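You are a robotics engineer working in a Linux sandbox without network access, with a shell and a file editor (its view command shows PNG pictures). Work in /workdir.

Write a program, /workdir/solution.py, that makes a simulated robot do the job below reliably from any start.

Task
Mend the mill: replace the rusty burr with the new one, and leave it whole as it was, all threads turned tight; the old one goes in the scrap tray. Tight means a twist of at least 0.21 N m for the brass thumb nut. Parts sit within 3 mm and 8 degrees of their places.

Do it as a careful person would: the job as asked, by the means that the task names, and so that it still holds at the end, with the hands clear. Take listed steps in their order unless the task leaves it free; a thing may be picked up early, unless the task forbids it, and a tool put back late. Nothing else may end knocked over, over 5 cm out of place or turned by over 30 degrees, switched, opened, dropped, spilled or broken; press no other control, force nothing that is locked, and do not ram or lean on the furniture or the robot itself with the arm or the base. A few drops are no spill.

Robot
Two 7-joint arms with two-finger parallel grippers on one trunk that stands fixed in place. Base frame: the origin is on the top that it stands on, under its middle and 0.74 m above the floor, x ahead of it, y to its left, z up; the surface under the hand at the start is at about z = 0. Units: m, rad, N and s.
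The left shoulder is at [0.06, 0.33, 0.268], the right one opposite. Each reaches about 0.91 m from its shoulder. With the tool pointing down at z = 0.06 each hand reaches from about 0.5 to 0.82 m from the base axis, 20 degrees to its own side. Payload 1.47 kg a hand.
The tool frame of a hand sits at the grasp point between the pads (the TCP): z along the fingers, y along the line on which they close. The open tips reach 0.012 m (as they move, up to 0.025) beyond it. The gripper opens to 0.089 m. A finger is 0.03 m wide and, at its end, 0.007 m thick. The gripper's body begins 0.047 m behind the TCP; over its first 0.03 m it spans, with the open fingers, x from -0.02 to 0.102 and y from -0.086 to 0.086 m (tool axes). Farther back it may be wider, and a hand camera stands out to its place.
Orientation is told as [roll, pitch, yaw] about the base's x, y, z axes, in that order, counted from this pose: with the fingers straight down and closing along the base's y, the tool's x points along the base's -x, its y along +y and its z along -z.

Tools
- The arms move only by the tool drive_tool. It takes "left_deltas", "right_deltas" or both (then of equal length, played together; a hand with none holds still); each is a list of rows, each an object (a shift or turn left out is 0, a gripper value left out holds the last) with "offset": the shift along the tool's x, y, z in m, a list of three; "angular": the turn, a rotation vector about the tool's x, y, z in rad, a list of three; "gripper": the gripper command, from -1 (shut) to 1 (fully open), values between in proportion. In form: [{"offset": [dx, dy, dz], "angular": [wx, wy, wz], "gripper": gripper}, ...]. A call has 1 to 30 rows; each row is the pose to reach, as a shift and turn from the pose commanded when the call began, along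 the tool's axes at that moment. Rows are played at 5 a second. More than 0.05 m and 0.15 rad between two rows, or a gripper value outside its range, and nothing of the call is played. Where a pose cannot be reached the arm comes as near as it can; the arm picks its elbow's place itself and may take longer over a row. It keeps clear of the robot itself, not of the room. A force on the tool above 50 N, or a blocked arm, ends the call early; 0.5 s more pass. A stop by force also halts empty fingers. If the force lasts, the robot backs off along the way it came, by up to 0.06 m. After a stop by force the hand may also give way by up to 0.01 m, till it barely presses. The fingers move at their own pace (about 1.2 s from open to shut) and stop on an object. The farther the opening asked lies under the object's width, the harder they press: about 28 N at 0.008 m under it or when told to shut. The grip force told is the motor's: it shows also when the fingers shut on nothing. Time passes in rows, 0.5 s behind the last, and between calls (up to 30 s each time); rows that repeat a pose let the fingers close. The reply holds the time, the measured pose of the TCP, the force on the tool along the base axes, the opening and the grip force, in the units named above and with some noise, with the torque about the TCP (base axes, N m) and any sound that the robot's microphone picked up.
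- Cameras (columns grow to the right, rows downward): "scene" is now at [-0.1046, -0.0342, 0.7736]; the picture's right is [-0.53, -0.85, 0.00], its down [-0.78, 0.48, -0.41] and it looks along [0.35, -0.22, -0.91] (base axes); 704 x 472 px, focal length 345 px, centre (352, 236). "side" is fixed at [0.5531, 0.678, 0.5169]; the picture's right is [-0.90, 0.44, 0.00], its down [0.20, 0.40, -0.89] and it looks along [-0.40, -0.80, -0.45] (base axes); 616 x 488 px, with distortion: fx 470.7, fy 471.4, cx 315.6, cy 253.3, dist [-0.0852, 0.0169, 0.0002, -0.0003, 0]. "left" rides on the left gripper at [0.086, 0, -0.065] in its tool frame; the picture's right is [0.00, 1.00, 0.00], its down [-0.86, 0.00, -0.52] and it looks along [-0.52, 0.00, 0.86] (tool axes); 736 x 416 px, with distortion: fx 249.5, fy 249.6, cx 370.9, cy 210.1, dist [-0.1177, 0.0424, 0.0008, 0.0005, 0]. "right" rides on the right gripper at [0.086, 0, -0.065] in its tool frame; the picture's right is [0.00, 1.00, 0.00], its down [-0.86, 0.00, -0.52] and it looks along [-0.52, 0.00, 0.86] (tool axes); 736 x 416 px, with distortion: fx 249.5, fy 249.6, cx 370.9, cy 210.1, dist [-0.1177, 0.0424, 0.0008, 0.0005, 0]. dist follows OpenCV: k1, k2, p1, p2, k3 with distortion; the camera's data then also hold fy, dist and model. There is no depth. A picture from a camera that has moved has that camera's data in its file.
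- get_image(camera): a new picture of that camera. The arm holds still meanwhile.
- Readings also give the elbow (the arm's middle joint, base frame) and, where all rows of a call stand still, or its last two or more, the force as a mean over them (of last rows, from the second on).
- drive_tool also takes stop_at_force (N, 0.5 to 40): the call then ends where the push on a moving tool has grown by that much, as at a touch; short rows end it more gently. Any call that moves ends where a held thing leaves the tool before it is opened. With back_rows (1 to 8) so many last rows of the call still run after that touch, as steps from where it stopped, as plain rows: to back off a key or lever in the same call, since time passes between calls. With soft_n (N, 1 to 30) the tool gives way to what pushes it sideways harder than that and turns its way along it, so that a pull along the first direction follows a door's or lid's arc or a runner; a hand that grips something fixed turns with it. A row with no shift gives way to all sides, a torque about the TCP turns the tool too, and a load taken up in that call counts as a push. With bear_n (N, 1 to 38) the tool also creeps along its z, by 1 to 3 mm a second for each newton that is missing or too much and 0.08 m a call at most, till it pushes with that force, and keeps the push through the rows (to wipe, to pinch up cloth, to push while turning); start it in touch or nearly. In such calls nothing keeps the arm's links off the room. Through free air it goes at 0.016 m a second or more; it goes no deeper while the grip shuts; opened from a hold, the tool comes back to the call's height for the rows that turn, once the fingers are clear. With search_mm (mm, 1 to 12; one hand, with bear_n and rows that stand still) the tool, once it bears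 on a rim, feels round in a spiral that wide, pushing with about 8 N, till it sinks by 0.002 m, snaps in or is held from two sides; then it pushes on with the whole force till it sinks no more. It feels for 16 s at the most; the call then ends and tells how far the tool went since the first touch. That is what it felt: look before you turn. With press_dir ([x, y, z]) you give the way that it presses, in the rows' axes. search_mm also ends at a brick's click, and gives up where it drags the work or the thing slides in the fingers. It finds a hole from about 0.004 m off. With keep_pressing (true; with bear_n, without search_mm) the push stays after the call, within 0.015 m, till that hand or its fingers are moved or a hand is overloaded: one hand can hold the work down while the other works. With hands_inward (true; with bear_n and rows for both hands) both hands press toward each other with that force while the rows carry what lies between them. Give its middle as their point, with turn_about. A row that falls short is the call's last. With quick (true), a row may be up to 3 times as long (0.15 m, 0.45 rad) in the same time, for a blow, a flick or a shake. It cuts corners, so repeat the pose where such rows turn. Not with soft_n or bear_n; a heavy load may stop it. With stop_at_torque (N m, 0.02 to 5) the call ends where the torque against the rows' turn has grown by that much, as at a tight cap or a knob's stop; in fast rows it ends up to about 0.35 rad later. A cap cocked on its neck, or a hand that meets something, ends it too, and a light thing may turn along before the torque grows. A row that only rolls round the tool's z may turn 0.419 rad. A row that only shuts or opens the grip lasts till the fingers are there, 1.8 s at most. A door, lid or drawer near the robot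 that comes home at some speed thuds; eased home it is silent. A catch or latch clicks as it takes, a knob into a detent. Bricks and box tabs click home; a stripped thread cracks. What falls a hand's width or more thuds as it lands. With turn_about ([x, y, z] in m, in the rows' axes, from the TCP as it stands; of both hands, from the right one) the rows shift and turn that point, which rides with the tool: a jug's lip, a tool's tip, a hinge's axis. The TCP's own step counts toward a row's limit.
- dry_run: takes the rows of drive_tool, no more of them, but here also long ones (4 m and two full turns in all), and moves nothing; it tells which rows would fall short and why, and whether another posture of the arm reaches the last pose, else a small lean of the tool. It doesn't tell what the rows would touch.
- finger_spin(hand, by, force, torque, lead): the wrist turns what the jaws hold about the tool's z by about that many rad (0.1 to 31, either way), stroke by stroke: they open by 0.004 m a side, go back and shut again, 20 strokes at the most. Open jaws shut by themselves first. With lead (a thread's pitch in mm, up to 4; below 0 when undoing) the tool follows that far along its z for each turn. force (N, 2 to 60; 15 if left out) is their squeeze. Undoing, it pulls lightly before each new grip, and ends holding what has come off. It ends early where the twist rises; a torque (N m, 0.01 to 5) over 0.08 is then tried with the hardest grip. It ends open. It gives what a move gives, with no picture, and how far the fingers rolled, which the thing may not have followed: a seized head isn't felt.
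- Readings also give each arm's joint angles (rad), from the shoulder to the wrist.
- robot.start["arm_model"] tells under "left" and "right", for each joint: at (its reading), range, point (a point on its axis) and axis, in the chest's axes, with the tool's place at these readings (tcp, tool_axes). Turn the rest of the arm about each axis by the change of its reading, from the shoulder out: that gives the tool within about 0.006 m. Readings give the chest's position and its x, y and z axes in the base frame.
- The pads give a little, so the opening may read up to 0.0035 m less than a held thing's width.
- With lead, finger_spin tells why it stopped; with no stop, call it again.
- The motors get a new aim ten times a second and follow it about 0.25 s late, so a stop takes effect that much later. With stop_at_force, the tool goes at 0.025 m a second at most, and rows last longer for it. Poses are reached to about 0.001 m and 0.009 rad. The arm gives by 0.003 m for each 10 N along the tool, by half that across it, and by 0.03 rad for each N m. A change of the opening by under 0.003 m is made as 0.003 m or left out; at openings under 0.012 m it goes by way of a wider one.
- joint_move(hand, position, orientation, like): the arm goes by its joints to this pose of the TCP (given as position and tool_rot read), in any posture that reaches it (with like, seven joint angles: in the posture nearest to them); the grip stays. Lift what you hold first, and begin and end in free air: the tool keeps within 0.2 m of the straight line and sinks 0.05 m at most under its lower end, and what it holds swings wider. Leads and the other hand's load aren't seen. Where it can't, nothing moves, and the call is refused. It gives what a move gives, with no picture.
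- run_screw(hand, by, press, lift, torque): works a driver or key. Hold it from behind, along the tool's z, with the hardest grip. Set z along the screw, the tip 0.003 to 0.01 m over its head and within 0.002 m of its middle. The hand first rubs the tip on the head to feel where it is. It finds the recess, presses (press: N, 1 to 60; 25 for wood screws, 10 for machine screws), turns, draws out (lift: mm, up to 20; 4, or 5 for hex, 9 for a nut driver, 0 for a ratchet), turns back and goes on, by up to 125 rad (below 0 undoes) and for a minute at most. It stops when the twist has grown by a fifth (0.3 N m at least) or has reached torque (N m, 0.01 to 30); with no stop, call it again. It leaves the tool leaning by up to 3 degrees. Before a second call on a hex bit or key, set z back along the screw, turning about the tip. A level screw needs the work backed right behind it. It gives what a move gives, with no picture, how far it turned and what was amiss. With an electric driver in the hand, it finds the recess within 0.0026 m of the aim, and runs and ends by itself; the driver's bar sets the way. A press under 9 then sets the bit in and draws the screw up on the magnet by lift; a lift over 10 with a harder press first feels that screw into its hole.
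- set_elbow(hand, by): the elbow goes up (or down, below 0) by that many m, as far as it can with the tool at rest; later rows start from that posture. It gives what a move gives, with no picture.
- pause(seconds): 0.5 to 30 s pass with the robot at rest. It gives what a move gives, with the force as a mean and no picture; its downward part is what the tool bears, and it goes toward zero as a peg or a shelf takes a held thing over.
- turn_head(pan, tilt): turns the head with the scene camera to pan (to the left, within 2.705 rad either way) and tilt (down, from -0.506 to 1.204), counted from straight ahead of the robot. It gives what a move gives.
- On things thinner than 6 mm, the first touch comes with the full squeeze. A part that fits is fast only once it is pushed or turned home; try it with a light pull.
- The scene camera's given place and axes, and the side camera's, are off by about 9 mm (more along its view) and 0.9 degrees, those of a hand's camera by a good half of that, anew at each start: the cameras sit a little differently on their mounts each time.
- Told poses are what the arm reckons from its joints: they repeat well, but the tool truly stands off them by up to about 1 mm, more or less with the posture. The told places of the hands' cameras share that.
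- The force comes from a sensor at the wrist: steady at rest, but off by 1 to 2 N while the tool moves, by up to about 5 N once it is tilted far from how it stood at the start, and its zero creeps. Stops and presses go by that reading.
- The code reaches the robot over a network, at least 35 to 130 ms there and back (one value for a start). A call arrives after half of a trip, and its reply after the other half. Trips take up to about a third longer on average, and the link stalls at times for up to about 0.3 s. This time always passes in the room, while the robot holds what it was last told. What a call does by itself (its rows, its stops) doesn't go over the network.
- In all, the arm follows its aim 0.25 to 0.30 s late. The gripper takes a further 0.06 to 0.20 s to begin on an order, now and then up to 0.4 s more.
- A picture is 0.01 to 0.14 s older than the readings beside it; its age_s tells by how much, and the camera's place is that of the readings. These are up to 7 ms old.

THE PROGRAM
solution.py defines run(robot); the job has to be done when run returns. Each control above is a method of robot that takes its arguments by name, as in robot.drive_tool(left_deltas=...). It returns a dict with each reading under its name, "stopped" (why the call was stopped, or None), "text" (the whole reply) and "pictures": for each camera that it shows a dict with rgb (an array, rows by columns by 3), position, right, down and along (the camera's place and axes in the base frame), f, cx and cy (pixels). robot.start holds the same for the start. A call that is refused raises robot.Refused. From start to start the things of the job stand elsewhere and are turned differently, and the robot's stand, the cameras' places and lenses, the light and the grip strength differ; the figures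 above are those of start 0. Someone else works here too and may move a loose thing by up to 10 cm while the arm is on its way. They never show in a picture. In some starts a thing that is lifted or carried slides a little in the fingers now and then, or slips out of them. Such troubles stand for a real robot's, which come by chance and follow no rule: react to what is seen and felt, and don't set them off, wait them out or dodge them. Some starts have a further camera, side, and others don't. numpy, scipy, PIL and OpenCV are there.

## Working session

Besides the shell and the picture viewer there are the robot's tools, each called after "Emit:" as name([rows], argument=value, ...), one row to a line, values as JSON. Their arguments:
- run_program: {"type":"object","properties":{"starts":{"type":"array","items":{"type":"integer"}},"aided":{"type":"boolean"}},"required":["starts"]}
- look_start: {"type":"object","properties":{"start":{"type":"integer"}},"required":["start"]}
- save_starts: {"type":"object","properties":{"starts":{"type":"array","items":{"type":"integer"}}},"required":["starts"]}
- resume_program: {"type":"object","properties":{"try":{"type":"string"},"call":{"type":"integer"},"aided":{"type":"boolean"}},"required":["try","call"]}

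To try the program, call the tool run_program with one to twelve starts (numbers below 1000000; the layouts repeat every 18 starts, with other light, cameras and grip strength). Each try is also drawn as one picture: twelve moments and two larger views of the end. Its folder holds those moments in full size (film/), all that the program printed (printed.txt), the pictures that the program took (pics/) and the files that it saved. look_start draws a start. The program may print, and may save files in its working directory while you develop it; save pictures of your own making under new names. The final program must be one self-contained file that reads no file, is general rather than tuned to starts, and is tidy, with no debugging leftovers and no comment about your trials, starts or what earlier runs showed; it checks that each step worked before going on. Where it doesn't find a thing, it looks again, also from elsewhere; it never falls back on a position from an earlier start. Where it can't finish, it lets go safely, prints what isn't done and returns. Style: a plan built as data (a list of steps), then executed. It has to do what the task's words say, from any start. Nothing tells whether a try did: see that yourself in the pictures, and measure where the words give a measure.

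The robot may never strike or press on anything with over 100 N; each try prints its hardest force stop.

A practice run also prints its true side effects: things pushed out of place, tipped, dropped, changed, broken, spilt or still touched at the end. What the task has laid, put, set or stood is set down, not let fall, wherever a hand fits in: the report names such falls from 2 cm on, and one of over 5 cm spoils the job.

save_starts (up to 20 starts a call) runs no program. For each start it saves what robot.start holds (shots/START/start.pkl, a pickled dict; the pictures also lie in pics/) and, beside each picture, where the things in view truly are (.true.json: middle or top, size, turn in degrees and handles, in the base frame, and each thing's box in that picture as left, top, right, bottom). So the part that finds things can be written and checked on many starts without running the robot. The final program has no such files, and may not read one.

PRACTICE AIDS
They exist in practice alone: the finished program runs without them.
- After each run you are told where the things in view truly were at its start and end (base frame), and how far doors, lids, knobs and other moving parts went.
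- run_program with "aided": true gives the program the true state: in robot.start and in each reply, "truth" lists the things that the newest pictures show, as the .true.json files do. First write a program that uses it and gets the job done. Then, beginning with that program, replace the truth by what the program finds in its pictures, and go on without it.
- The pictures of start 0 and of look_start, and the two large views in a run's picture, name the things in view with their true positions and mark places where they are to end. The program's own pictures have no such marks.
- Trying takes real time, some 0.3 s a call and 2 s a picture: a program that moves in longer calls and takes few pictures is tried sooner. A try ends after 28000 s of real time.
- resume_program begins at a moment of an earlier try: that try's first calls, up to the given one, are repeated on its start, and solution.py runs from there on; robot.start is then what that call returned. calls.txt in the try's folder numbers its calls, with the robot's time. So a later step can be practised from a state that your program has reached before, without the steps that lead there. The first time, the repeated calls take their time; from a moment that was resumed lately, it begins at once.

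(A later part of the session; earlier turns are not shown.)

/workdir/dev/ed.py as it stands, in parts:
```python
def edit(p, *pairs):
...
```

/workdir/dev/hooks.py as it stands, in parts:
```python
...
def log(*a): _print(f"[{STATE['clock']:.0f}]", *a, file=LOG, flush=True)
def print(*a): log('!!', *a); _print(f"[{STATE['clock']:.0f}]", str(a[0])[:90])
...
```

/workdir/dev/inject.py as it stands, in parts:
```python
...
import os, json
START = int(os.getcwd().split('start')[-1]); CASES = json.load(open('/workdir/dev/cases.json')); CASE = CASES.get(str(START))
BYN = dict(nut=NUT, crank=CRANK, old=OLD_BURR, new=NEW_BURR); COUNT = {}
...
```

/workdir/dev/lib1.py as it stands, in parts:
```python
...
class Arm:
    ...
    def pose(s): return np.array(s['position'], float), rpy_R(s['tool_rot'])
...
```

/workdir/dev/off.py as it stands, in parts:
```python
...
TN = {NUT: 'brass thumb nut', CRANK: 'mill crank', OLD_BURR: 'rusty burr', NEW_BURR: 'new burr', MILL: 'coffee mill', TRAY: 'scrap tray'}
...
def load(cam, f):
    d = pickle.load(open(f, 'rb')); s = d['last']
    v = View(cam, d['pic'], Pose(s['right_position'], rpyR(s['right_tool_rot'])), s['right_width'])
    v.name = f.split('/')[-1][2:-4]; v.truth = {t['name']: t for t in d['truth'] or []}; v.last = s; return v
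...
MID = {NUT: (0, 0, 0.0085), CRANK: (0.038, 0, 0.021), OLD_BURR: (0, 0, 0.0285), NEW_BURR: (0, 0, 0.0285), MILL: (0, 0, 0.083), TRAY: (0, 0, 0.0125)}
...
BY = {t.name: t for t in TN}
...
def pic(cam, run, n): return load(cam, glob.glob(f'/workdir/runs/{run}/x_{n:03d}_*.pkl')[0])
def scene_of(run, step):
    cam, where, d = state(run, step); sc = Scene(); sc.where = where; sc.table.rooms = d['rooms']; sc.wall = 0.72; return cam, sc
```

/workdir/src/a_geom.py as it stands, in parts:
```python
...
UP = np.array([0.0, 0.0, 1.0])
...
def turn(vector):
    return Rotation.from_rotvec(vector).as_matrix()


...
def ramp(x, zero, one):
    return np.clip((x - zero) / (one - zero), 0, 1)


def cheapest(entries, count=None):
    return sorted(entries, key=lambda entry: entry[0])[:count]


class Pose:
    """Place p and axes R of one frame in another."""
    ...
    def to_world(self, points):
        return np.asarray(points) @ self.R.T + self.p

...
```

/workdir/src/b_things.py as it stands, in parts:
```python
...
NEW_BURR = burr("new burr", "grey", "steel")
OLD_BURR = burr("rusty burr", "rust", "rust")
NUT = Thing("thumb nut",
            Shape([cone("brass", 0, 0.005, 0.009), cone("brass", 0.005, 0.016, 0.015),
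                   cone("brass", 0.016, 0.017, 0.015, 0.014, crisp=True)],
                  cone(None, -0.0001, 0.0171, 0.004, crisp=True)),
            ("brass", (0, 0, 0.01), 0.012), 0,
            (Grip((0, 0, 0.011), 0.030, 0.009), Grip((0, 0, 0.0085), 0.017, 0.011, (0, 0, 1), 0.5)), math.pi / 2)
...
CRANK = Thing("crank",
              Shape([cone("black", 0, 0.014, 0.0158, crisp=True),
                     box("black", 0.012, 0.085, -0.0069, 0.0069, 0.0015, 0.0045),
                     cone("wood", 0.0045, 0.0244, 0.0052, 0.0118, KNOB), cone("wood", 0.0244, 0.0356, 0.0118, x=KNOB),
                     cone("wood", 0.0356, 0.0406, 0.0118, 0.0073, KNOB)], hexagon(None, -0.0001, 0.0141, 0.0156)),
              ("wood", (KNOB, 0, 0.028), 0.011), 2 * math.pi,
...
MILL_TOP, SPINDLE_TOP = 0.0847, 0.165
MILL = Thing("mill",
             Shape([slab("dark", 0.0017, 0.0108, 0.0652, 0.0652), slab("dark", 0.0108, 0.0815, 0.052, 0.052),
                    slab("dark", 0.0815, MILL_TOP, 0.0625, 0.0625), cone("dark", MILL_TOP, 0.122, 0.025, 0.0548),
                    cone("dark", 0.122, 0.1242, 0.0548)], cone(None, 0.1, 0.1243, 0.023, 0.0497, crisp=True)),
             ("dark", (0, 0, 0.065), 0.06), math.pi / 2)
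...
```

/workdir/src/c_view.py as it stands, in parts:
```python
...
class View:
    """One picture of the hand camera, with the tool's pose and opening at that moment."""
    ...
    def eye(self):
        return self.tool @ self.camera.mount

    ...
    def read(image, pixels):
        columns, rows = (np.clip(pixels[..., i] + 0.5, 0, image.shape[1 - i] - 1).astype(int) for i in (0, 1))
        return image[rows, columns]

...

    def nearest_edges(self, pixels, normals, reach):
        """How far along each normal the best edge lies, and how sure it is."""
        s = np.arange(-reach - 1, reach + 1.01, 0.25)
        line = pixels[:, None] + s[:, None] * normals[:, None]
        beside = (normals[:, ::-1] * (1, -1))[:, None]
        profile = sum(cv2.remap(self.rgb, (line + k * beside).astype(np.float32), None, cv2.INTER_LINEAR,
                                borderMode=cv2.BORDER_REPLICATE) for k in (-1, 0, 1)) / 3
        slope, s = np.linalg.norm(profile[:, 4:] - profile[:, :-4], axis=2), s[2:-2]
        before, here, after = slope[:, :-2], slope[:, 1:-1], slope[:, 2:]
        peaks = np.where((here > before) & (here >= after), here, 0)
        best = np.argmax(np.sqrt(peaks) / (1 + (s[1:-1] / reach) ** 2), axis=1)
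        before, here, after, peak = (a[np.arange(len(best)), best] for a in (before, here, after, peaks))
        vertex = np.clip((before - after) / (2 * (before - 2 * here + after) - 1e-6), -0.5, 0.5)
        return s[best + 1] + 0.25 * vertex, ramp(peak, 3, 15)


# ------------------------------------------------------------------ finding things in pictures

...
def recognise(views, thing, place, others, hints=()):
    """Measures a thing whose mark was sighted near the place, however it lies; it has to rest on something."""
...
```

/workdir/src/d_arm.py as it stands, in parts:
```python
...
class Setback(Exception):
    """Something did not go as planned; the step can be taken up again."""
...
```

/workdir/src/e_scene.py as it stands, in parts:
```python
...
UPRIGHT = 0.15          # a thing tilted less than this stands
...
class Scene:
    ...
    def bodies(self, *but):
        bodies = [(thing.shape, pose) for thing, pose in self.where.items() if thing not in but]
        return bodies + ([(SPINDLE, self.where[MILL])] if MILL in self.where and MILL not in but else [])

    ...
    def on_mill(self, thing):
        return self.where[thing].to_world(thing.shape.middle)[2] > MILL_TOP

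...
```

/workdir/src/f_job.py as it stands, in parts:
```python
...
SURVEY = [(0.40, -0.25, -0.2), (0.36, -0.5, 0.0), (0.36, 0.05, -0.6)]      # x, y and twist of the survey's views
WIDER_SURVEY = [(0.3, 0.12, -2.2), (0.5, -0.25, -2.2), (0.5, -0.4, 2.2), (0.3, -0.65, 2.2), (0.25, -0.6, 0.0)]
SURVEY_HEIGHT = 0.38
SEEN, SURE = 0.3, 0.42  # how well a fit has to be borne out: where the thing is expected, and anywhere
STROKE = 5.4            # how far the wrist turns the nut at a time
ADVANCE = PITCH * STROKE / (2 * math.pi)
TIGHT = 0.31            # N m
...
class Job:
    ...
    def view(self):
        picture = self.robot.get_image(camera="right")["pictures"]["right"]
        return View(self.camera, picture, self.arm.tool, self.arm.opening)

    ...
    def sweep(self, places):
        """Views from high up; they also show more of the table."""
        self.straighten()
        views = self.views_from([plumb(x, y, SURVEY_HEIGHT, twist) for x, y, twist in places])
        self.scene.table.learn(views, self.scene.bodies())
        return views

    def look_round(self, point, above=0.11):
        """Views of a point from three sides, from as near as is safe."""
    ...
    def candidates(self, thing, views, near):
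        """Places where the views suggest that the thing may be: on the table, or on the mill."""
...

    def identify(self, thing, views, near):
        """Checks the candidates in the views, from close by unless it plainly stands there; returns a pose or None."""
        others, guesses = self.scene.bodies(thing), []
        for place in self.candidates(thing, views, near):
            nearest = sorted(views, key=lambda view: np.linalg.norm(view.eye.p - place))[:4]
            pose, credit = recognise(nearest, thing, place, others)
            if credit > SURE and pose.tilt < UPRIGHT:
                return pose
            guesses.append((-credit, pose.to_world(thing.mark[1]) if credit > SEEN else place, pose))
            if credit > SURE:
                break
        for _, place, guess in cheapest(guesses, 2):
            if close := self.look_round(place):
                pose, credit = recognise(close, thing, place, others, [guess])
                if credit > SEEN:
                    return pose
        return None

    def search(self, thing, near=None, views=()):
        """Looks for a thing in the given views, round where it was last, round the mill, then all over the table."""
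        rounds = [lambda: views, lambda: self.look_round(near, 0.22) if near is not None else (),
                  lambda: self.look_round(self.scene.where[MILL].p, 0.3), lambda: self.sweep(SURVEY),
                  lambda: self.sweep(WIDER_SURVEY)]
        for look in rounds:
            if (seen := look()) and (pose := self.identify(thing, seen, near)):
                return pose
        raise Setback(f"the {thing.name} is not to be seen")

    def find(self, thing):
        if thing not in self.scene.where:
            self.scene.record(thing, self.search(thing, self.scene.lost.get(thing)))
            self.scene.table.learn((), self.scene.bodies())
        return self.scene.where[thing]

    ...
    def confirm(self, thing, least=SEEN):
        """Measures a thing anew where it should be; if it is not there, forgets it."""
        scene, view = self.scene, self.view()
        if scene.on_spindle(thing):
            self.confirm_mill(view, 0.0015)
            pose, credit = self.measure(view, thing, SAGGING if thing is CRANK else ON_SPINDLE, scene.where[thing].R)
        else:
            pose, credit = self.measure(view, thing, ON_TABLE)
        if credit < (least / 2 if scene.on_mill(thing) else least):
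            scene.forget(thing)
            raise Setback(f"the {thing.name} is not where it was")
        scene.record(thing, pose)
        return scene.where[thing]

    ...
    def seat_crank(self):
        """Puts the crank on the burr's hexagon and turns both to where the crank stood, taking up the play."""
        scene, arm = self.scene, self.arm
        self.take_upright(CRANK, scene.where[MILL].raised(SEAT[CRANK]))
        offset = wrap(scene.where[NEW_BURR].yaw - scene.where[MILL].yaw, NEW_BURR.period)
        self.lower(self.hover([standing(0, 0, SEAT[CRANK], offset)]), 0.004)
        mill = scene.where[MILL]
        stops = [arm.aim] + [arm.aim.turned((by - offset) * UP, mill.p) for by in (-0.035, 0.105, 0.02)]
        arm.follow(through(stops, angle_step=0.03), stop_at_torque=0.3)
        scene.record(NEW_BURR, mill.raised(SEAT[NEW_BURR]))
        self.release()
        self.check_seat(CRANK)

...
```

View /workdir/v/m.png

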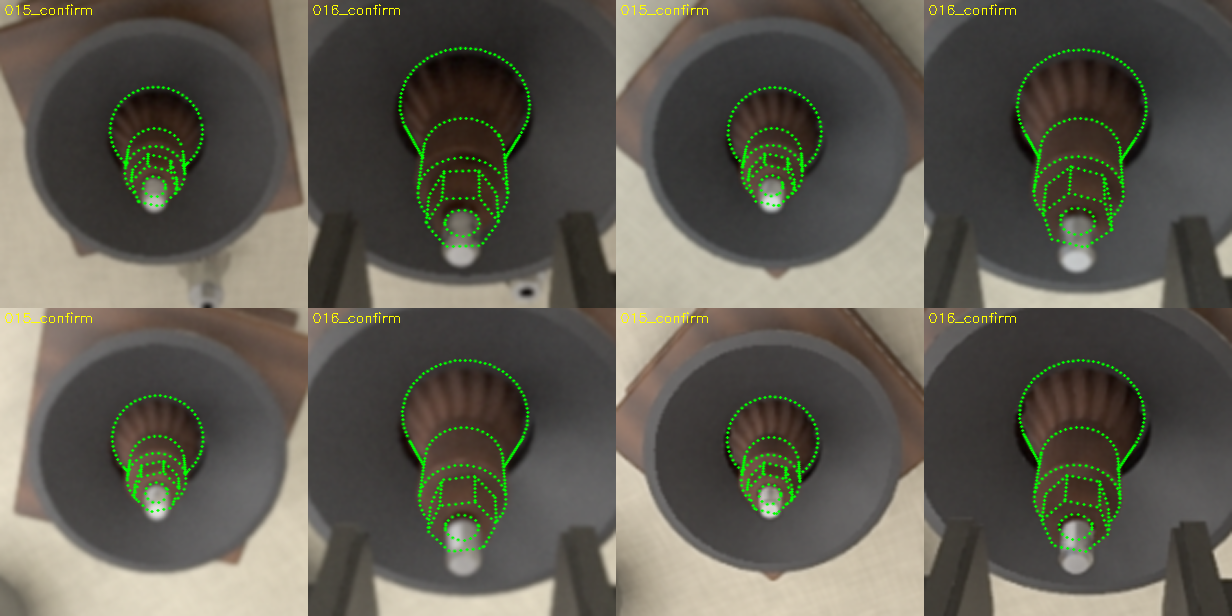

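```bash
cd /workdir; cat dev/t25.py; grep -h -E 'recognise (rusty|new) burr \(-?[0-9]+,-?[0-9]+,(9[0-9]|1[0-9][0-9])\)' runs/0{18,19,2[0-9],30}_start*/log.txt | cut -c1-130 | head -40
```

```text
# regression of recognise on every look_round triple of the logged runs
exec(open('/workdir/dev/off.py').read())
import re
from multiprocessing import Pool
J=[]
for f in sorted(glob.glob('/workdir/runs/01[458]_start*/log.txt')):
    run=f.split('/')[-2]; L=open(f).read().split('\n'); pics=[]; step='survey'; prev='survey'; k=0
    for l in L:
        if '== ' in l: prev,step=step,l.split('== ')[1].split()[0]
        m=re.search(r'pic (\d+) (\w+)',l)
        if m: pics=pics+[int(m[1])] if m[2]=='views_from' else []
        m=re.search(r'recognise (.*?) \(.*credit ([\d.]+)',l)
        if m and step!='survey' and len(pics)>=3:
            if k<3 and run[-3:] not in ('208',): J.append((run,step,m[1],pics[-3:],float(m[2]))); k+=1
            pics=[]
def go(a):
    run,step,name,g,old=a; th=BY[name]
    cam,sc=scene_of(run,'survey'); vs=[pic(cam,run,n) for n in g]; T={}
    for v in vs: T.update(v.truth)
    for o in (NUT,CRANK,OLD_BURR,NEW_BURR):
        t=T.get(TN[o]); sc.where.pop(o)
        if t and o is not th and t['tilt']<10: R=turn(math.radians(t['yaw'])*UP); sc.where[o]=Pose(t['centre']-R@MID[o],R)
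    t=T.get(TN[th]); job=Job.__new__(Job); job.scene=sc; t0=time.time(); best=None
    for p in job.candidates(th,vs,vs[1].tool.p*(1,1,0)):
        pose,cr=recognise(vs,th,p,sc.bodies(th))
        if best is None or cr>best[1]: best=pose,cr
        if cr>SURE: break
    if not best: return f'{run} {name} {g} none (old {old}) {t and t["centre"]}'
    pose,cr=best
    return f"{run} {name} {g} {t and (pose.to_world(MID[th])-t['centre'])*1000} {round(math.degrees(pose.tilt))}/{t and t['tilt']} {cr:.2f} (old {old}) {time.time()-t0:.0f}s"
if len(sys.argv)>1: J=[j for j in J if any(j[0].endswith(a) for a in sys.argv[1:])]
with Pool(2) as P:
    for r in P.imap(go,J,1): print(r,flush=True)
[277]     recognise new burr (77,-174,152) y-39 t162 err(-38.2,-32.6,-19.7,4.8,139.6) credit 0.29 8.1s
[277]     recognise new burr (71,-242,154) y22 t130 err(-53.9,-71.7,-9.0,5.6,107.7) credit 0.13 6.6s
[277]     recognise new burr (91,-182,146) y26 t148 err(-18.8,-45.6,-22.8,9.8,126.2) credit 0.23 6.7s
[307]     recognise new burr (55,-174,160) y83 t142 err(-44.0,-30.2,-7.1,7.1,119.9) credit 0.25 6.5s
[319]     recognise new burr (99,-176,146) y-20 t131 err(-19.8,-47.6,-17.9,24.4,109.0) credit 0.21 6.8s
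[332]     recognise new burr (101,-169,124) y-5 t38 err(-6.9,-3.8,1.8,-20.9,16.3) credit 0.42 6.8s
[332]     recognise new burr (118,-160,119) y14 t21 err(0.0,0.1,0.2,-2.0,-0.8) credit 0.53 7.3s
[354]     recognise new burr (102,-177,136) y-7 t54 err(-6.0,-5.6,8.1,-23.1,31.9) credit 0.32 7.5s
[240]     recognise rusty burr (155,8,159) y48 t110 err(57.3,-128.0,135.3,-2.4,9.0) credit 0.29 2.3s
[255]     recognise rusty burr (169,15,161) y101 t109 err(82.4,-104.3,137.5,-9.2,7.7) credit 0.05 9.6s
[317]     recognise rusty burr (174,66,102) y-101 t107 err(81.1,-29.6,80.1,29.1,5.8) credit 0.15 6.0s
[317]     recognise rusty burr (247,132,111) y-115 t123 err(115.8,2.2,81.5,15.2,22.4) credit 0.09 6.0s
[317]     recognise rusty burr (174,66,102) y-68 t107 err(81.1,-29.6,80.0,2.1,5.8) credit 0.16 6.9s
[347]     recognise rusty burr (185,93,105) y25 t105 err(80.0,-47.6,83.9,-25.4,4.3) credit 0.10 7.8s
[363]     recognise rusty burr (182,80,126) y-93 t121 err(87.6,-17.4,97.1,-22.6,19.7) credit 0.10 8.2s
[425]     recognise rusty burr (249,133,109) y-121 t125 err(117.8,3.8,78.8,8.7,23.9) credit 0.06 7.0s
[425]     recognise rusty burr (174,67,102) y-97 t107 err(81.2,-29.5,79.8,-27.3,5.9) credit 0.14 7.2s
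[466]     recognise rusty burr (191,105,125) y-5 t125 err(78.5,-32.8,94.3,4.8,24.0) credit 0.10 8.6s
[283]     recognise new burr (221,-73,118) y16 t32 err(-0.1,-0.1,-0.1,0.4,0.6) credit 0.52 15.1s
[311]     recognise new burr (221,-74,117) y17 t31 err(-0.1,-0.1,-0.4,0.8,0.3) credit 0.54 13.8s
[358]     recognise new burr (208,-86,113) y16 t10 err(-4.8,-5.0,-1.0,-1.0,-21.4) credit 0.36 10.5s
[358]     recognise new burr (220,-74,117) y16 t30 err(0.5,-0.2,-0.2,-0.8,-0.6) credit 0.60 10.6s
[390]     recognise new burr (221,-74,118) y18 t31 err(0.4,-0.0,0.0,0.6,-0.1) credit 0.54 13.1s
[437]     recognise new burr (194,-74,168) y112 t146 err(-6.9,0.0,0.3,30.0,123.6) credit 0.24 16.0s
[437]     recognise new burr (96,-22,123) y26 t15 err(-127.1,59.3,6.0,4.0,-6.7) credit 0.18 10.7s
[437]     recognise new burr (224,-87,117) y24 t22 err(0.1,0.6,-0.7,1.5,-0.3) credit 0.52 11.8s
[475]     recognise new burr (223,-87,117) y23 t21 err(-0.1,0.4,-0.7,0.7,-0.6) credit 0.53 12.8s
[244]     recognise rusty burr (408,-266,116) y36 t14 err(0.5,-1.9,0.2,-10.6,2.4) credit 0.24 12.7s
[244]     recognise rusty burr (395,-274,146) y29 t70 err(18.1,5.2,12.6,-17.6,58.3) credit 0.11 15.7s
[244]     recognise rusty burr (408,-264,126) y37 t20 err(-2.3,0.8,10.1,-10.0,7.9) credit 0.25 15.4s
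[282]     recognise rusty burr (408,-263,127) y39 t20 err(-2.4,0.9,10.7,-8.3,8.5) credit 0.25 10.4s
[301]     recognise rusty burr (408,-266,115) y41 t14 err(0.6,-1.7,0.0,-6.0,2.2) credit 0.27 11.7s
[320]     recognise rusty burr (408,-266,116) y47 t12 err(1.3,0.2,0.5,0.4,-0.2) credit 0.41 10.9s
[320]     recognise rusty burr (408,-266,116) y-13 t12 err(1.3,0.2,0.6,-0.5,-0.2) credit 0.42 11.1s
[355]     recognise rusty burr (408,-266,116) y-14 t12 err(1.4,0.3,0.4,-1.4,-0.2) credit 0.42 11.2s
[432]     recognise new burr (206,-19,155) y78 t148 err(-144.9,-1.2,117.3,17.6,46.7) credit 0.12 14.8s
[432]     recognise new burr (213,-31,101) y-12 t2 err(-149.5,-2.5,115.5,-12.1,-99.0) credit 0.13 16.2s
[432]     recognise new burr (198,1,123) y30 t46 err(-157.3,8.7,128.6,29.7,-55.1) credit 0.13 13.8s
```

```bash
cd /workdir; export OMP_NUM_THREADS=1; cat > dev/t30.py <<'E'
# recognise and track with absolute and with brightness-relative edge weights
exec(open('/workdir/dev/off.py').read())
import re, inspect, textwrap
from multiprocessing import Pool
src = open('/workdir/src/c_view.py').read(); src = textwrap.dedent(src[src.index('    def nearest_edges'):src.index('# ------------------------------------------------------------------ finding')])
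OLD = View.nearest_edges
exec(src.replace('ramp(peak, 3, 15)', 'ramp(peak / np.sqrt(np.clip(profile.mean((1, 2)) / 150, 0.25, 1)), 3, 15)')); NEW = nearest_edges
J=[]
for f in sorted(glob.glob('/workdir/runs/0[123][0-9]_start*/log.txt')):
    run=f.split('/')[-2]
    if int(run[:3]) not in (18,19,26,29,30): continue
    L=open(f).read().split('\n'); pics=[]; step='survey'; k=0
    for l in L:
        if '== ' in l: step=l.split('== ')[1].split()[0]
        m=re.search(r'pic (\d+) (\w+)',l)
        if m: pics=pics+[int(m[1])] if m[2]=='views_from' else []
        m=re.search(r'recognise (.*?) \(.*credit ([\d.]+)',l)
        if m and step!='survey' and len(pics)>=3:
            if k<(4 if 'burr' in m[1] else 1): J.append((run,step,m[1],pics[-3:])); k+=1
            pics=[]
def go(a):
    run,step,name,g=a; th=BY[name]
    cam,sc=scene_of(run,'survey'); vs=[pic(cam,run,n) for n in g]; T={}
    for v in vs: T.update(v.truth)
    for o in (NUT,CRANK,OLD_BURR,NEW_BURR):
        t=T.get(TN[o]); sc.where.pop(o)
        if t and o is not th and t['tilt']<10: R=turn(math.radians(t['yaw'])*UP); sc.where[o]=Pose(t['centre']-R@MID[o],R)
    t=T.get(TN[th]); job=Job.__new__(Job); job.scene=sc; out=[]
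    for p in job.candidates(th,vs,vs[1].tool.p*(1,1,0))[:4]:
        row=[run,name,g[0]]
        for f in (OLD,NEW):
            View.nearest_edges=f; pose,cr=recognise(vs,th,p,sc.bodies(th))
            row+=[round(float(cr),2), round(float(np.linalg.norm(pose.to_world(MID[th])-t['centre'])*1000),1) if t else 999, round(math.degrees(pose.tilt)-t['tilt']) if t else 0]
        out.append(row+[round(pose.to_world(MID[th])[2]*1000)])
    return out
print(len(J),flush=True); R=[]
with Pool(2) as P:
    for r in P.imap(go,J,1): R+=r; pickle.dump(R,open('/workdir/dev/t30.pkl','wb'))
E
timeout 570 python3 dev/t30.py & sleep 5; wait; python3 -c "
import pickle; print(len(pickle.load(open('/workdir/dev/t30.pkl','rb'))))"
```

```text
64
59
```

```bash
cd /workdir; pgrep -af t30; export OMP_NUM_THREADS=1; (nohup python3 dev/t30.py > dev/t30.out 2>&1; echo done >> dev/t30.out) ; cat dev/t30.out
```

```text
Still running in the background as job /tmp/bash_jobs.1000/0666e41b6fbc (pid 9079).
```

```bash
cd /workdir; cat dev/t30.out; python3 -c "
import pickle; R=pickle.load(open('/workdir/dev/t30.pkl','rb')); print(len(R), len({(r[0],r[2]) for r in R}))"
```

```text
64
162 53
```

```bash
cd /workdir; python3 - <<'E'
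import pickle, numpy as np
R=pickle.load(open('/workdir/dev/t30.pkl','rb')); print(len(R))
for name in ('rusty burr','new burr','crank','thumb nut'):
    for on in (True,False):
        rows=[r for r in R if r[1]==name and (r[9]>85)==on]
        for lab,k in (('old',3),('new',6)):
            good=sorted(r[k] for r in rows if r[k+1]<4 and abs(r[k+2])<8); bad=sorted((r[k] for r in rows if r[k+1]>12),reverse=True)
            print(name,'mill' if on else 'table',lab,'true',len(good),good[:6],'false',len(bad),bad[:6])
E
```

```text
189
rusty burr mill old true 7 [0.24, 0.27, 0.31, 0.4, 0.41, 0.42] false 6 [0.2, 0.19, 0.16, 0.11, 0.11, 0.09]
rusty burr mill new true 7 [0.36, 0.38, 0.39, 0.42, 0.57, 0.57] false 6 [0.32, 0.29, 0.28, 0.16, 0.15, 0.11]
rusty burr table old true 11 [0.46, 0.47, 0.57, 0.58, 0.62, 0.63] false 7 [0.26, 0.24, 0.1, 0.07, 0.07, 0.05]
rusty burr table new true 11 [0.49, 0.57, 0.58, 0.58, 0.63, 0.64] false 7 [0.32, 0.27, 0.19, 0.14, 0.1, 0.08]
new burr mill old true 14 [0.52, 0.52, 0.52, 0.52, 0.53, 0.54] false 10 [0.34, 0.28, 0.26, 0.25, 0.25, 0.22]
new burr mill new true 14 [0.55, 0.56, 0.56, 0.57, 0.57, 0.57] false 11 [0.41, 0.36, 0.26, 0.25, 0.25, 0.25]
new burr table old true 23 [0.43, 0.45, 0.48, 0.48, 0.51, 0.53] false 43 [0.77, 0.77, 0.45, 0.29, 0.29, 0.28]
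new burr table new true 23 [0.47, 0.47, 0.51, 0.52, 0.53, 0.54] false 43 [0.78, 0.77, 0.48, 0.3, 0.28, 0.28]
crank mill old true 4 [0.4, 0.5, 0.57, 0.59] false 10 [0.22, 0.2, 0.17, 0.16, 0.14, 0.14]
crank mill new true 4 [0.44, 0.59, 0.62, 0.66] false 11 [0.3, 0.28, 0.25, 0.22, 0.22, 0.21]
crank table old true 7 [0.55, 0.6, 0.61, 0.62, 0.64, 0.68] false 8 [0.1, 0.07, 0.06, 0.05, 0.04, 0.04]
crank table new true 7 [0.58, 0.63, 0.65, 0.66, 0.69, 0.73] false 8 [0.12, 0.09, 0.06, 0.06, 0.05, 0.05]
thumb nut mill old true 7 [0.43, 0.43, 0.57, 0.58, 0.77, 0.77] false 6 [0.3, 0.18, 0.11, 0.1, 0.07, 0.06]
thumb nut mill new true 7 [0.53, 0.53, 0.65, 0.65, 0.78, 0.78] false 6 [0.29, 0.19, 0.11, 0.11, 0.1, 0.08]
thumb nut table old true 8 [0.58, 0.6, 0.63, 0.7, 0.7, 0.73] false 1 [0.73]
thumb nut table new true 9 [0.6, 0.62, 0.64, 0.67, 0.7, 0.72] false 1 [0.74]
```

```bash
cd /workdir; python3 - <<'E'
import sys, json; sys.path.insert(0,'dev')
from ed import edit
edit('f_job.py',
(('''    def identify(self''', '''    def find(self'''), '''    def identify(self, thing, views, near):
        """Yields the pose and credit of each candidate; one that does not plainly stand is seen from close by."""
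        others, guesses = self.scene.bodies(thing), []
        for place in self.candidates(thing, views, near):
            nearest = sorted(views, key=lambda view: np.linalg.norm(view.eye.p - place))[:4]
            pose, credit = recognise(nearest, thing, place, others)
            if pose.tilt < UPRIGHT:
                yield pose, credit if credit > SURE else min(credit, SEEN)
            guesses.append((-credit, pose.to_world(thing.mark[1]) if credit > SEEN else place, pose))
            if credit > SURE:
                break
        for _, place, guess in cheapest(guesses, 2):
            if close := self.look_round(place):
                yield recognise(close, thing, place, others, [guess])

    def search(self, thing, near=None, views=()):
        """Looks for a thing in the given views, round where it was last, round the mill, then all over the table."""
        rounds = [lambda: views, lambda: self.look_round(near, 0.22) if near is not None else (),
                  lambda: self.look_round(self.scene.where[MILL].p, 0.3), lambda: self.sweep(SURVEY),
                  lambda: self.sweep(WIDER_SURVEY)]
        faint = []
        for seen in filter(None, (look() for look in rounds)):
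            for pose, credit in self.identify(thing, seen, near):
                if credit > SEEN:
                    return pose
                if credit > FAINT and pose.p[2] > MILL_TOP:
                    faint.append((-credit, pose))
        if not faint:
            raise Setback(f"the {thing.name} is not to be seen")
        return cheapest(faint)[0][1]

'''),
('''SEEN, SURE = 0.3, 0.42  # how well a fit has to be borne out: where the thing is expected, and anywhere
''', '''SEEN, SURE = 0.3, 0.42  # how well a fit has to be borne out: where the thing is expected, and anywhere
FAINT = 0.15            # and in the dark of the hopper
'''),
('''(least / 2 if scene.on_mill(thing) else least)''', '''least * (FAINT / SEEN if scene.on_mill(thing) else 1)'''),
('''for by in (-0.035, 0.105, 0.02)]''', '''for by in (-0.14, 0.09, 0)]'''))
json.dump({"254": [["old", 1, "at", "mill", 0.0, 0.0, 0.14, 0.0]], "253": [["old", 1, "at", "mill", 0.02, 0.012, 0.17, 0.0]],
           "233": [["old", 1, "at", "mill", 0.0, 0.0, 0.14, 0.0]], "236": [["old", 1, "at", "mill", -0.018, 0.012, 0.17, 0.0]]}, open('dev/cases.json','w'))
E
awk 'length > 120 {print FILENAME":"FNR": "$0}' src/*.py; dev/mk.sh dev/hooks.py dev/inject.py
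```

```text
1710 solution.py
```

Emit:
run_program(starts=[254,253,233,236,247,235,243,239], aided=true)

```text
start 254: the program ran to its end; ended at 865 s after 362 calls; force stops 0; side effects: none; picture: runs/031_start254/film.png
truly, at the start (base frame, m): coffee mill middle [0.383, -0.267, 0.083], turned -77.0 degrees; new burr middle [0.249, -0.294, 0.029], turned 53.0 degrees; mill crank middle [0.392, -0.305, 0.161], turned -77.0 degrees; brass thumb nut middle [0.383, -0.267, 0.162], turned -77.0 degrees; rusty burr middle [0.383, -0.267, 0.123], turned -77.0 degrees; scrap top [0.34, -0.49, 0.004], turned -90.0 degrees; leaflet middle [0.587, 0.058, 0.133], turned -103.0 degrees; scrap tray middle [0.34, -0.49, 0.013], turned -90.0 degrees
truly, at the end (base frame, m): coffee mill middle [0.382, -0.267, 0.083], turned -77.0 degrees; new burr middle [0.382, -0.266, 0.123], turned -18.0 degrees; mill crank middle [0.391, -0.304, 0.161], turned -77.0 degrees; brass thumb nut middle [0.382, -0.267, 0.162], turned -89.0 degrees; rusty burr middle [0.342, -0.49, 0.033], turned -97.0 degrees; scrap top [0.34, -0.49, 0.004], turned -90.0 degrees; scrap tray middle [0.34, -0.49, 0.013], turned -90.0 degrees
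[230] setback: (injected) the part slipped in the fingers
[865] The mill is mended.
t=865 pics=74 cpu=292 mem=329

start 253: the program ran to its end; ended at 734 s after 333 calls; force stops 0; side effects: none; picture: runs/031_start253/film.png
truly, at the start (base frame, m): coffee mill middle [0.293, 0.072, 0.083], turned -88.0 degrees; new burr middle [0.421, -0.06, 0.029], turned 48.0 degrees; mill crank middle [0.294, 0.033, 0.161], turned -88.0 degrees; brass thumb nut middle [0.293, 0.072, 0.162], turned -88.0 degrees; rusty burr middle [0.293, 0.072, 0.123], turned -88.0 degrees; scrap top [0.34, -0.24, 0.004], turned -90.0 degrees; leaflet middle [0.525, 0.313, 0.133], turned -92.0 degrees; scrap tray middle [0.34, -0.24, 0.013], turned -90.0 degrees
truly, at the end (base frame, m): coffee mill middle [0.293, 0.072, 0.083], turned -88.0 degrees; new burr middle [0.293, 0.072, 0.123], turned 92.0 degrees; mill crank middle [0.293, 0.034, 0.161], turned -90.0 degrees; brass thumb nut middle [0.293, 0.072, 0.162], turned -144.0 degrees; rusty burr middle [0.34, -0.24, 0.033], turned 175.0 degrees; scrap top [0.34, -0.24, 0.004], turned -90.0 degrees; leaflet middle [0.525, 0.313, 0.133], turned -92.0 degrees
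[248] setback: (injected) the part slipped in the fingers
[483] setback: the part slipped in the fingers
[734] The mill is mended.
t=734 pics=60 cpu=195 mem=298

start 233: the program ran to its end; ended at 877 s after 370 calls; force stops 0; side effects: none; picture: runs/031_start233/film.png
truly, at the start (base frame, m): coffee mill middle [0.22, 0.079, 0.083], turned -45.0 degrees; new burr middle [0.413, 0.054, 0.029], turned -11.0 degrees; mill crank middle [0.248, 0.052, 0.161], turned -45.0 degrees; brass thumb nut middle [0.22, 0.079, 0.162], turned -45.0 degrees; rusty burr middle [0.22, 0.079, 0.123], turned -45.0 degrees; scrap top [0.34, -0.14, 0.004], turned -90.0 degrees; scrap tray middle [0.34, -0.14, 0.013], turned -90.0 degrees
truly, at the end (base frame, m): coffee mill middle [0.221, 0.079, 0.083], turned -45.0 degrees; new burr middle [0.221, 0.08, 0.123], turned 15.0 degrees; mill crank middle [0.249, 0.053, 0.161], turned -44.0 degrees; brass thumb nut middle [0.221, 0.079, 0.162], turned -111.0 degrees; rusty burr middle [0.341, -0.14, 0.033], turned -63.0 degrees; scrap top [0.34, -0.14, 0.004], turned -90.0 degrees; leaflet middle [0.507, 0.467, 0.133], turned -107.0 degrees; scrap tray middle [0.34, -0.14, 0.013], turned -90.0 degrees
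[248] setback: (injected) the part slipped in the fingers
[877] The mill is mended.
t=877 pics=71 cpu=290 mem=328

start 236: the program ran to its end; ended at 619 s after 285 calls; force stops 0; side effects: none; picture: runs/031_start236/film.png
truly, at the start (base frame, m): coffee mill middle [0.383, -0.267, 0.083], turned -77.0 degrees; new burr middle [0.249, -0.294, 0.029], turned 53.0 degrees; mill crank middle [0.392, -0.305, 0.161], turned -77.0 degrees; brass thumb nut middle [0.383, -0.267, 0.162], turned -77.0 degrees; rusty burr middle [0.383, -0.267, 0.123], turned -77.0 degrees; scrap top [0.34, -0.49, 0.004], turned -90.0 degrees; scrap tray middle [0.34, -0.49, 0.013], turned -90.0 degrees; leaflet middle [0.587, 0.058, 0.133], turned -103.0 degrees
truly, at the end (base frame, m): coffee mill middle [0.381, -0.266, 0.083], turned -75.0 degrees; new burr middle [0.381, -0.266, 0.123], turned -16.0 degrees; mill crank middle [0.392, -0.303, 0.161], turned -74.0 degrees; brass thumb nut middle [0.381, -0.266, 0.162], turned -137.0 degrees; rusty burr middle [0.341, -0.49, 0.033], turned -56.0 degrees; scrap top [0.34, -0.49, 0.004], turned -90.0 degrees; scrap tray middle [0.34, -0.49, 0.013], turned -90.0 degrees
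[248] setback: (injected) the part slipped in the fingers
[619] The mill is mended.
t=619 pics=46 cpu=75 mem=302

start 247: the program ran to its end; ended at 535 s after 252 calls; force stops 0; side effects: none; picture: runs/031_start247/film.png
truly, at the start (base frame, m): coffee mill middle [0.214, -0.029, 0.083], turned -98.0 degrees; new burr middle [0.171, -0.249, 0.029], turned -81.0 degrees; mill crank middle [0.208, -0.068, 0.161], turned -98.0 degrees; brass thumb nut middle [0.214, -0.029, 0.162], turned -98.0 degrees; rusty burr middle [0.214, -0.029, 0.123], turned -98.0 degrees; scrap top [0.24, -0.49, 0.004], turned -90.0 degrees; leaflet middle [0.479, 0.213, 0.133], turned -90.0 degrees; scrap tray middle [0.24, -0.49, 0.013], turned -90.0 degrees
truly, at the end (base frame, m): coffee mill middle [0.214, -0.03, 0.083], turned -98.0 degrees; new burr middle [0.214, -0.029, 0.123], turned -39.0 degrees; mill crank middle [0.209, -0.067, 0.161], turned -97.0 degrees; brass thumb nut middle [0.214, -0.03, 0.162], turned -152.0 degrees; rusty burr middle [0.241, -0.49, 0.033], turned 155.0 degrees; scrap top [0.24, -0.49, 0.004], turned -90.0 degrees
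[534] The mill is mended.
t=534 pics=38 cpu=37 mem=303

start 235: the program ran to its end; ended at 542 s after 263 calls; force stops 0; side effects: none; picture: runs/031_start235/film.png
truly, at the start (base frame, m): coffee mill middle [0.293, 0.072, 0.083], turned -88.0 degrees; new burr middle [0.421, -0.06, 0.029], turned 48.0 degrees; mill crank middle [0.294, 0.033, 0.161], turned -88.0 degrees; brass thumb nut middle [0.293, 0.072, 0.162], turned -88.0 degrees; rusty burr middle [0.293, 0.072, 0.123], turned -88.0 degrees; scrap top [0.34, -0.24, 0.004], turned -90.0 degrees; leaflet middle [0.525, 0.313, 0.133], turned -92.0 degrees; scrap tray middle [0.34, -0.24, 0.013], turned -90.0 degrees
truly, at the end (base frame, m): coffee mill middle [0.292, 0.072, 0.083], turned -88.0 degrees; new burr middle [0.292, 0.072, 0.123], turned 92.0 degrees; mill crank middle [0.292, 0.034, 0.161], turned -90.0 degrees; brass thumb nut middle [0.292, 0.072, 0.162], turned -83.0 degrees; rusty burr middle [0.342, -0.242, 0.033], turned -116.0 degrees; scrap top [0.34, -0.24, 0.004], turned -90.0 degrees; leaflet middle [0.525, 0.313, 0.133], turned -92.0 degrees
[247] setback: the new burr is not where it was
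[282] setback: the part slipped in the fingers
[542] The mill is mended.
t=542 pics=44 cpu=52 mem=302

start 243: the program ran to its end; ended at 1243 s after 720 calls; force stops 0; side effects: cm scrap was pushed out of place; picture: runs/031_start243/film.png
truly, at the start (base frame, m): coffee mill middle [0.219, -0.236, 0.083], turned -60.0 degrees; new burr middle [0.184, -0.436, 0.029], turned 61.0 degrees; mill crank middle [0.238, -0.27, 0.161], turned -60.0 degrees; brass thumb nut middle [0.219, -0.236, 0.162], turned -60.0 degrees; rusty burr middle [0.219, -0.236, 0.123], turned -60.0 degrees; scrap top [0.33, -0.442, 0.004], turned 84.0 degrees; scrap tray middle [0.33, -0.442, 0.013], turned 84.0 degrees; leaflet middle [0.487, 0.098, 0.133], turned -78.0 degrees
truly, at the end (base frame, m): coffee mill middle [0.219, -0.236, 0.083], turned -60.0 degrees; new burr middle [0.205, -0.407, 0.029], turned 86.0 degrees; mill crank middle [0.232, 0.002, 0.021], turned -33.0 degrees; brass thumb nut middle [0.248, -0.64, 0.009], turned 13.0 degrees; rusty burr middle [0.621, -0.669, 0.014], turned 142.0 degrees; scrap top [0.526, -0.471, 0.004], turned 110.0 degrees; scrap tray middle [0.526, -0.471, 0.013], turned 110.0 degrees
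[270] setback: the part slipped in the fingers
[371] setback: the part slipped in the fingers
[476] setback: the fingers did not get hold of the new burr
[552] setback: the new burr is not where it was
[690] setback: the fingers did not get hold of the new burr
[902] setback: the fingers did not get hold of the new burr
[1024] setback: the fingers did not get hold of the new burr
[1074] setback: the fingers did not get hold of the new burr
[1173] setback: the fingers did not get hold of the new burr
[1238] setback: the part slipped in the fingers
[1243] Not done: put the new burr on the spindle; put the crank back on; start the thumb nut on i
t=1243 pics=201 cpu=412 mem=329

start 239: the program ran to its end; ended at 849 s after 359 calls; force stops 0; side effects: none; picture: runs/031_start239/film.png
truly, at the start (base frame, m): coffee mill middle [0.313, -0.21, 0.083], turned -142.0 degrees; new burr middle [0.257, -0.413, 0.029], turned 84.0 degrees; mill crank middle [0.283, -0.234, 0.161], turned -142.0 degrees; brass thumb nut middle [0.313, -0.21, 0.162], turned -142.0 degrees; rusty burr middle [0.313, -0.21, 0.123], turned -142.0 degrees; scrap top [0.29, -0.54, 0.004], turned -90.0 degrees; leaflet middle [0.583, -0.025, 0.133], turned -83.0 degrees; scrap tray middle [0.29, -0.54, 0.013], turned -90.0 degrees
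truly, at the end (base frame, m): coffee mill middle [0.313, -0.211, 0.083], turned -143.0 degrees; new burr middle [0.313, -0.211, 0.123], turned 157.0 degrees; mill crank middle [0.282, -0.233, 0.161], turned -145.0 degrees; brass thumb nut middle [0.313, -0.211, 0.162], turned -148.0 degrees; rusty burr middle [0.29, -0.541, 0.033], turned 160.0 degrees; scrap top [0.29, -0.54, 0.004], turned -90.0 degrees; leaflet middle [0.583, -0.025, 0.133], turned -83.0 degrees
[223] setback: the part slipped in the fingers
[849] The mill is mended.
t=849 pics=74 cpu=285 mem=325
```

```bash
cd /workdir; awk '/== seat_burr/{f=1} f' runs/031_start243/log.txt | grep -v -E 'pic [0-9]+ views_from|views_from/' | cut -c1-175 | head -75
```

```text
[254] == seat_burr new burr
[255]   #124 set_jaws/1 p(326.4,-440.0,179.5) tw-0.01 ln(0.00,-0.01) F(0.0,-0.2,-0.2) Tz0.0 w41.5 q3=-0.3 
[257]   #125 go/8 p(202.0,-458.3,172.2) tw-0.04 ln(0.01,0.29) F(-0.2,-0.2,0.0) Tz0.0 w41.5 q3=-0.4 
[257]   #126 pic 20 confirm
[257]     track new burr (182,-437,0) y5 t0 err(-1.9,-0.9,-0.5,3.8,0.0) credit 0.60 0.2s
[262]   #127 touch/17 p(185.3,-440.7,95.5) tw-0.05 ln(0.01,0.29) F(0.0,-0.3,0.0) Tz0.0 w41.5 q3=-0.5 
[262]   #128 pic 21 confirm
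[262]     track new burr (183,-437,0) y3 t0 err(-0.9,-0.7,-0.5,2.2,0.0) credit 0.57 0.2s
[264]   #129 touch/9 p(186.7,-440.6,55.5) tw-0.05 ln(0.01,0.29) F(-0.2,-0.1,0.1) Tz0.0 w41.5 q3=-0.5 
[266]   #130 set_jaws/1 p(186.1,-441.3,55.4) tw-0.05 ln(0.01,0.30) F(-0.2,0.2,0.0) Tz0.0 w22.8 q3=-0.5 
[268]   #131 touch/6 p(187.0,-441.4,85.5) tw-0.05 ln(0.01,0.30) F(0.0,-0.3,-1.6) Tz0.0 w22.8 q3=-0.5 
[268]   #132 pic 22 set_down
[268]     track new burr (183,-437,30) y2 t1 err(-0.5,-0.5,-0.3,-0.1,1.5) credit 0.50 0.2s
[268]     track new burr (183,-438,30) y2 t0 err(-0.3,-0.5,-0.5,-0.5,0.5) credit 0.48 0.1s
[270]   #134 go/15 p(220.9,-537.7,121.3) tw-0.03 ln(0.01,0.30) F(0.0,-0.2,0.1) Tz0.01 w0.0 q3=-0.6 S 5: the held thing left the tool; the commanded pose is now
[270] !! setback: the part slipped in the fingers
[271]   #135 set_jaws/1 p(220.9,-537.8,121.3) tw-0.03 ln(0.01,0.30) F(-0.2,-0.1,0.0) Tz0.0 w0.0 q3=-0.6 
[272]   #136 set_jaws/1 p(220.9,-537.7,121.3) tw-0.03 ln(0.01,0.30) F(0.0,-0.2,0.1) Tz0.01 w49.7 q3=-0.6 
[279]     recognise new burr (251,-467,55) y119 t162 err(-5.3,-25.0,13.9,-17.7,60.5) credit 0.24 4.0s
[279]     recognise new burr (273,-331,22) y-157 t105 err(-18.0,116.7,0.5,5.5,4.0) credit 0.20 2.7s
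[279]     recognise new burr (121,-362,19) y-17 t60 err(-154.3,62.0,18.7,26.2,-40.5) credit 0.25 3.8s
[298]     recognise new burr (135,-379,38) y125 t125 err(-151.8,64.7,8.0,-12.1,24.2) credit 0.24 4.2s
[308]     recognise new burr (252,-479,26) y-26 t113 err(-7.2,-7.5,1.3,17.4,12.0) credit 0.21 3.7s
[319]     recognise new burr (257,-449,-5) y-2 t3 err(-7.2,-4.3,9.3,-18.9,-98.4) credit 0.22 3.6s
[319]     recognise new burr (256,-468,8) y-8 t24 err(-7.4,-10.3,19.7,-24.8,-76.6) credit 0.53 3.3s
[336]     recognise new burr (241,-465,22) y-37 t107 err(-8.0,3.2,-0.3,6.1,6.5) credit 0.18 2.7s
[344]     recognise new burr (253,-473,18) y-22 t100 err(-1.3,-0.7,-0.7,21.4,-1.2) credit 0.37 3.4s
[350]   #192 set_jaws/1 p(256.4,-485.1,125.8) tw-0.80 ln(-0.00,-0.00) F(-0.3,-0.1,0.2) Tz0.0 w40.8 q3=-0.3 
[357]   #193 go/30 p(285.9,-380.3,140.1) tw1.44 ln(-0.60,0.08) F(0.0,0.0,0.3) Tz-0.05 w40.8 q3=-0.1 
[357]   #194 pic 41 confirm
[357]     track new burr (255,-471,21) y-21 t100 err(0.3,1.1,2.1,21.9,-1.2) credit 0.58 0.1s
[361]   #195 touch/16 p(271.7,-421.3,74.6) tw1.64 ln(-0.60,-0.04) F(0.0,0.1,0.1) Tz-0.04 w40.8 q3=-0.2 
[361]   #196 pic 42 confirm
[361]     track new burr (256,-470,21) y-21 t100 err(0.9,2.3,2.1,22.4,-1.2) credit 0.46 0.2s
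[364]   #197 touch/9 p(272.8,-420.2,33.8) tw1.64 ln(-0.60,-0.03) F(-0.2,-0.1,0.3) Tz-0.03 w40.8 q3=-0.2 
[369]   #198 set_jaws/1 p(272.4,-419.7,34.3) tw1.64 ln(-0.60,-0.03) F(-0.5,0.4,2.3) Tz-0.09 w25.2 q3=-0.2 
[371]   #199 touch/6 p(272.7,-419.5,63.9) tw1.64 ln(-0.60,-0.04) F(-0.2,0.1,0.2) Tz-0.02 w0.0 q3=-0.2 
[371] !! setback: the part slipped in the fingers
[372]   #200 set_jaws/1 p(272.6,-419.6,63.7) tw1.64 ln(-0.60,-0.04) F(0.0,-0.1,0.2) Tz-0.04 w0.0 q3=-0.2 
[374]   #201 set_jaws/1 p(272.6,-419.6,63.7) tw1.64 ln(-0.60,-0.04) F(-0.1,-0.1,0.2) Tz-0.04 w49.7 q3=-0.2 
[376]   #202 touch/10 p(272.6,-419.9,113.9) tw1.65 ln(-0.60,-0.04) F(-0.1,-0.1,0.3) Tz-0.05 w49.9 q3=-0.1 
[384]     recognise new burr (221,-463,8) y27 t50 err(-5.2,0.8,12.0,20.8,-50.6) credit 0.08 3.6s
[384]     recognise new burr (207,-342,1) y18 t5 err(-32.3,105.7,15.7,11.8,-96.1) credit 0.12 3.7s
[384]     recognise new burr (267,-327,21) y-40 t110 err(37.2,145.9,-2.3,13.7,8.6) credit 0.08 3.7s
[404]     recognise new burr (282,-310,23) y169 t109 err(13.6,133.6,0.1,-16.8,8.2) credit 0.08 2.7s
[412]     recognise new burr (291,-317,46) y-75 t130 err(55.9,152.4,14.1,-21.3,28.7) credit 0.07 4.6s
[423]     recognise new burr (227,-474,2) y27 t27 err(-11.9,-12.1,13.7,20.8,-73.8) credit 0.19 2.8s
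[423]     recognise new burr (229,-471,1) y23 t22 err(-7.2,-13.5,13.4,17.2,-78.7) credit 0.19 3.0s
[423]     recognise new burr (291,-194,6) y14 t96 err(55.2,227.2,-10.4,8.2,-5.1) credit 0.02 3.4s
[442]     recognise new burr (239,-450,51) y-52 t149 err(-10.1,-13.9,12.9,2.5,48.4) credit 0.22 4.7s
[452]     recognise new burr (225,-480,26) y-65 t107 err(-4.0,-7.2,4.0,-11.0,5.5) credit 0.31 4.9s
[459]   #258 set_jaws/1 p(241.8,-501.3,125.7) tw0.80 ln(0.00,0.00) F(-0.1,-0.4,0.1) Tz0.01 w40.8 q3=-0.6 
[463]   #259 go/17 p(270.4,-396.2,137.5) tw1.38 ln(-0.59,0.12) F(-0.3,-0.2,0.2) Tz-0.02 w40.8 q3=-0.1 
[463]   #260 pic 61 confirm
[463]     track new burr (226,-474,25) y-68 t107 err(-1.5,-1.1,2.4,-13.6,5.5) credit 0.45 0.2s
[467]   #261 touch/16 p(252.2,-429.6,71.3) tw1.51 ln(-0.60,0.04) F(0.1,0.0,0.4) Tz-0.04 w40.8 q3=-0.2 
[467]   #262 pic 62 confirm
[467]     track new burr (226,-473,25) y-68 t107 err(-1.5,-0.9,2.4,-13.5,5.5) credit 0.40 0.2s
[470]   #263 touch/9 p(252.6,-429.2,32.0) tw1.51 ln(-0.60,0.03) F(-1.2,0.0,4.7) Tz-0.02 w40.8 q3=-0.2 
[476]   #264 set_jaws/1 p(254.0,-429.1,32.7) tw1.51 ln(-0.60,0.03) F(0.1,0.2,6.6) Tz0.2 w28.3 q3=-0.2 
[476] !! setback: the fingers did not get hold of the new burr
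[477]   #265 set_jaws/1 p(253.8,-428.9,32.8) tw1.51 ln(-0.60,0.03) F(-0.7,0.2,0.7) Tz-0.01 w49.7 q3=-0.2 
[480]   #266 touch/10 p(252.6,-429.8,80.8) tw1.51 ln(-0.60,0.04) F(-0.2,-0.2,0.2) Tz-0.04 w49.9 q3=-0.2 
[488]     recognise new burr (220,-479,30) y-65 t112 err(-5.6,-8.4,5.1,-9.0,11.4) credit 0.42 3.4s
[500]     recognise new burr (221,-479,28) y-85 t115 err(-6.8,-7.4,2.1,-28.8,13.8) credit 0.22 4.5s
[512]     recognise new burr (227,-472,5) y23 t27 err(-11.3,-10.9,16.6,18.7,-73.7) credit 0.32 3.9s
[512]     recognise new burr (227,-470,8) y-9 t26 err(-10.5,-9.5,19.5,-13.2,-74.7) credit 0.49 3.2s
[529]     recognise new burr (221,-478,26) y-48 t111 err(-6.0,-6.4,2.1,7.8,9.8) credit 0.29 3.9s
[538]     recognise new burr (221,-478,27) y-44 t111 err(-6.1,-6.6,2.5,11.7,9.8) credit 0.31 4.7s
[546]   #313 set_jaws/1 p(255.7,-484.7,132.8) tw-0.80 ln(-0.00,0.00) F(-0.2,-0.4,0.0) Tz0.0 w40.8 q3=-0.0 
[552]   #314 go/28 p(263.6,-394.7,136.5) tw1.40 ln(-0.59,0.10) F(-0.3,-0.5,0.1) Tz-0.04 w40.8 q3=0.1 
[552]   #315 pic 78 confirm
[552]     track new burr (227,-470,28) y-41 t111 err(-0.9,2.3,3.9,14.5,9.8) credit 0.28 0.2s
[552] !! setback: the new burr is not where it was
[554]   #316 set_jaws/1 p(263.6,-394.7,136.5) tw1.39 ln(-0.59,0.10) F(-0.2,-0.4,0.3) Tz-0.04 w58.8 q3=0.1 
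```

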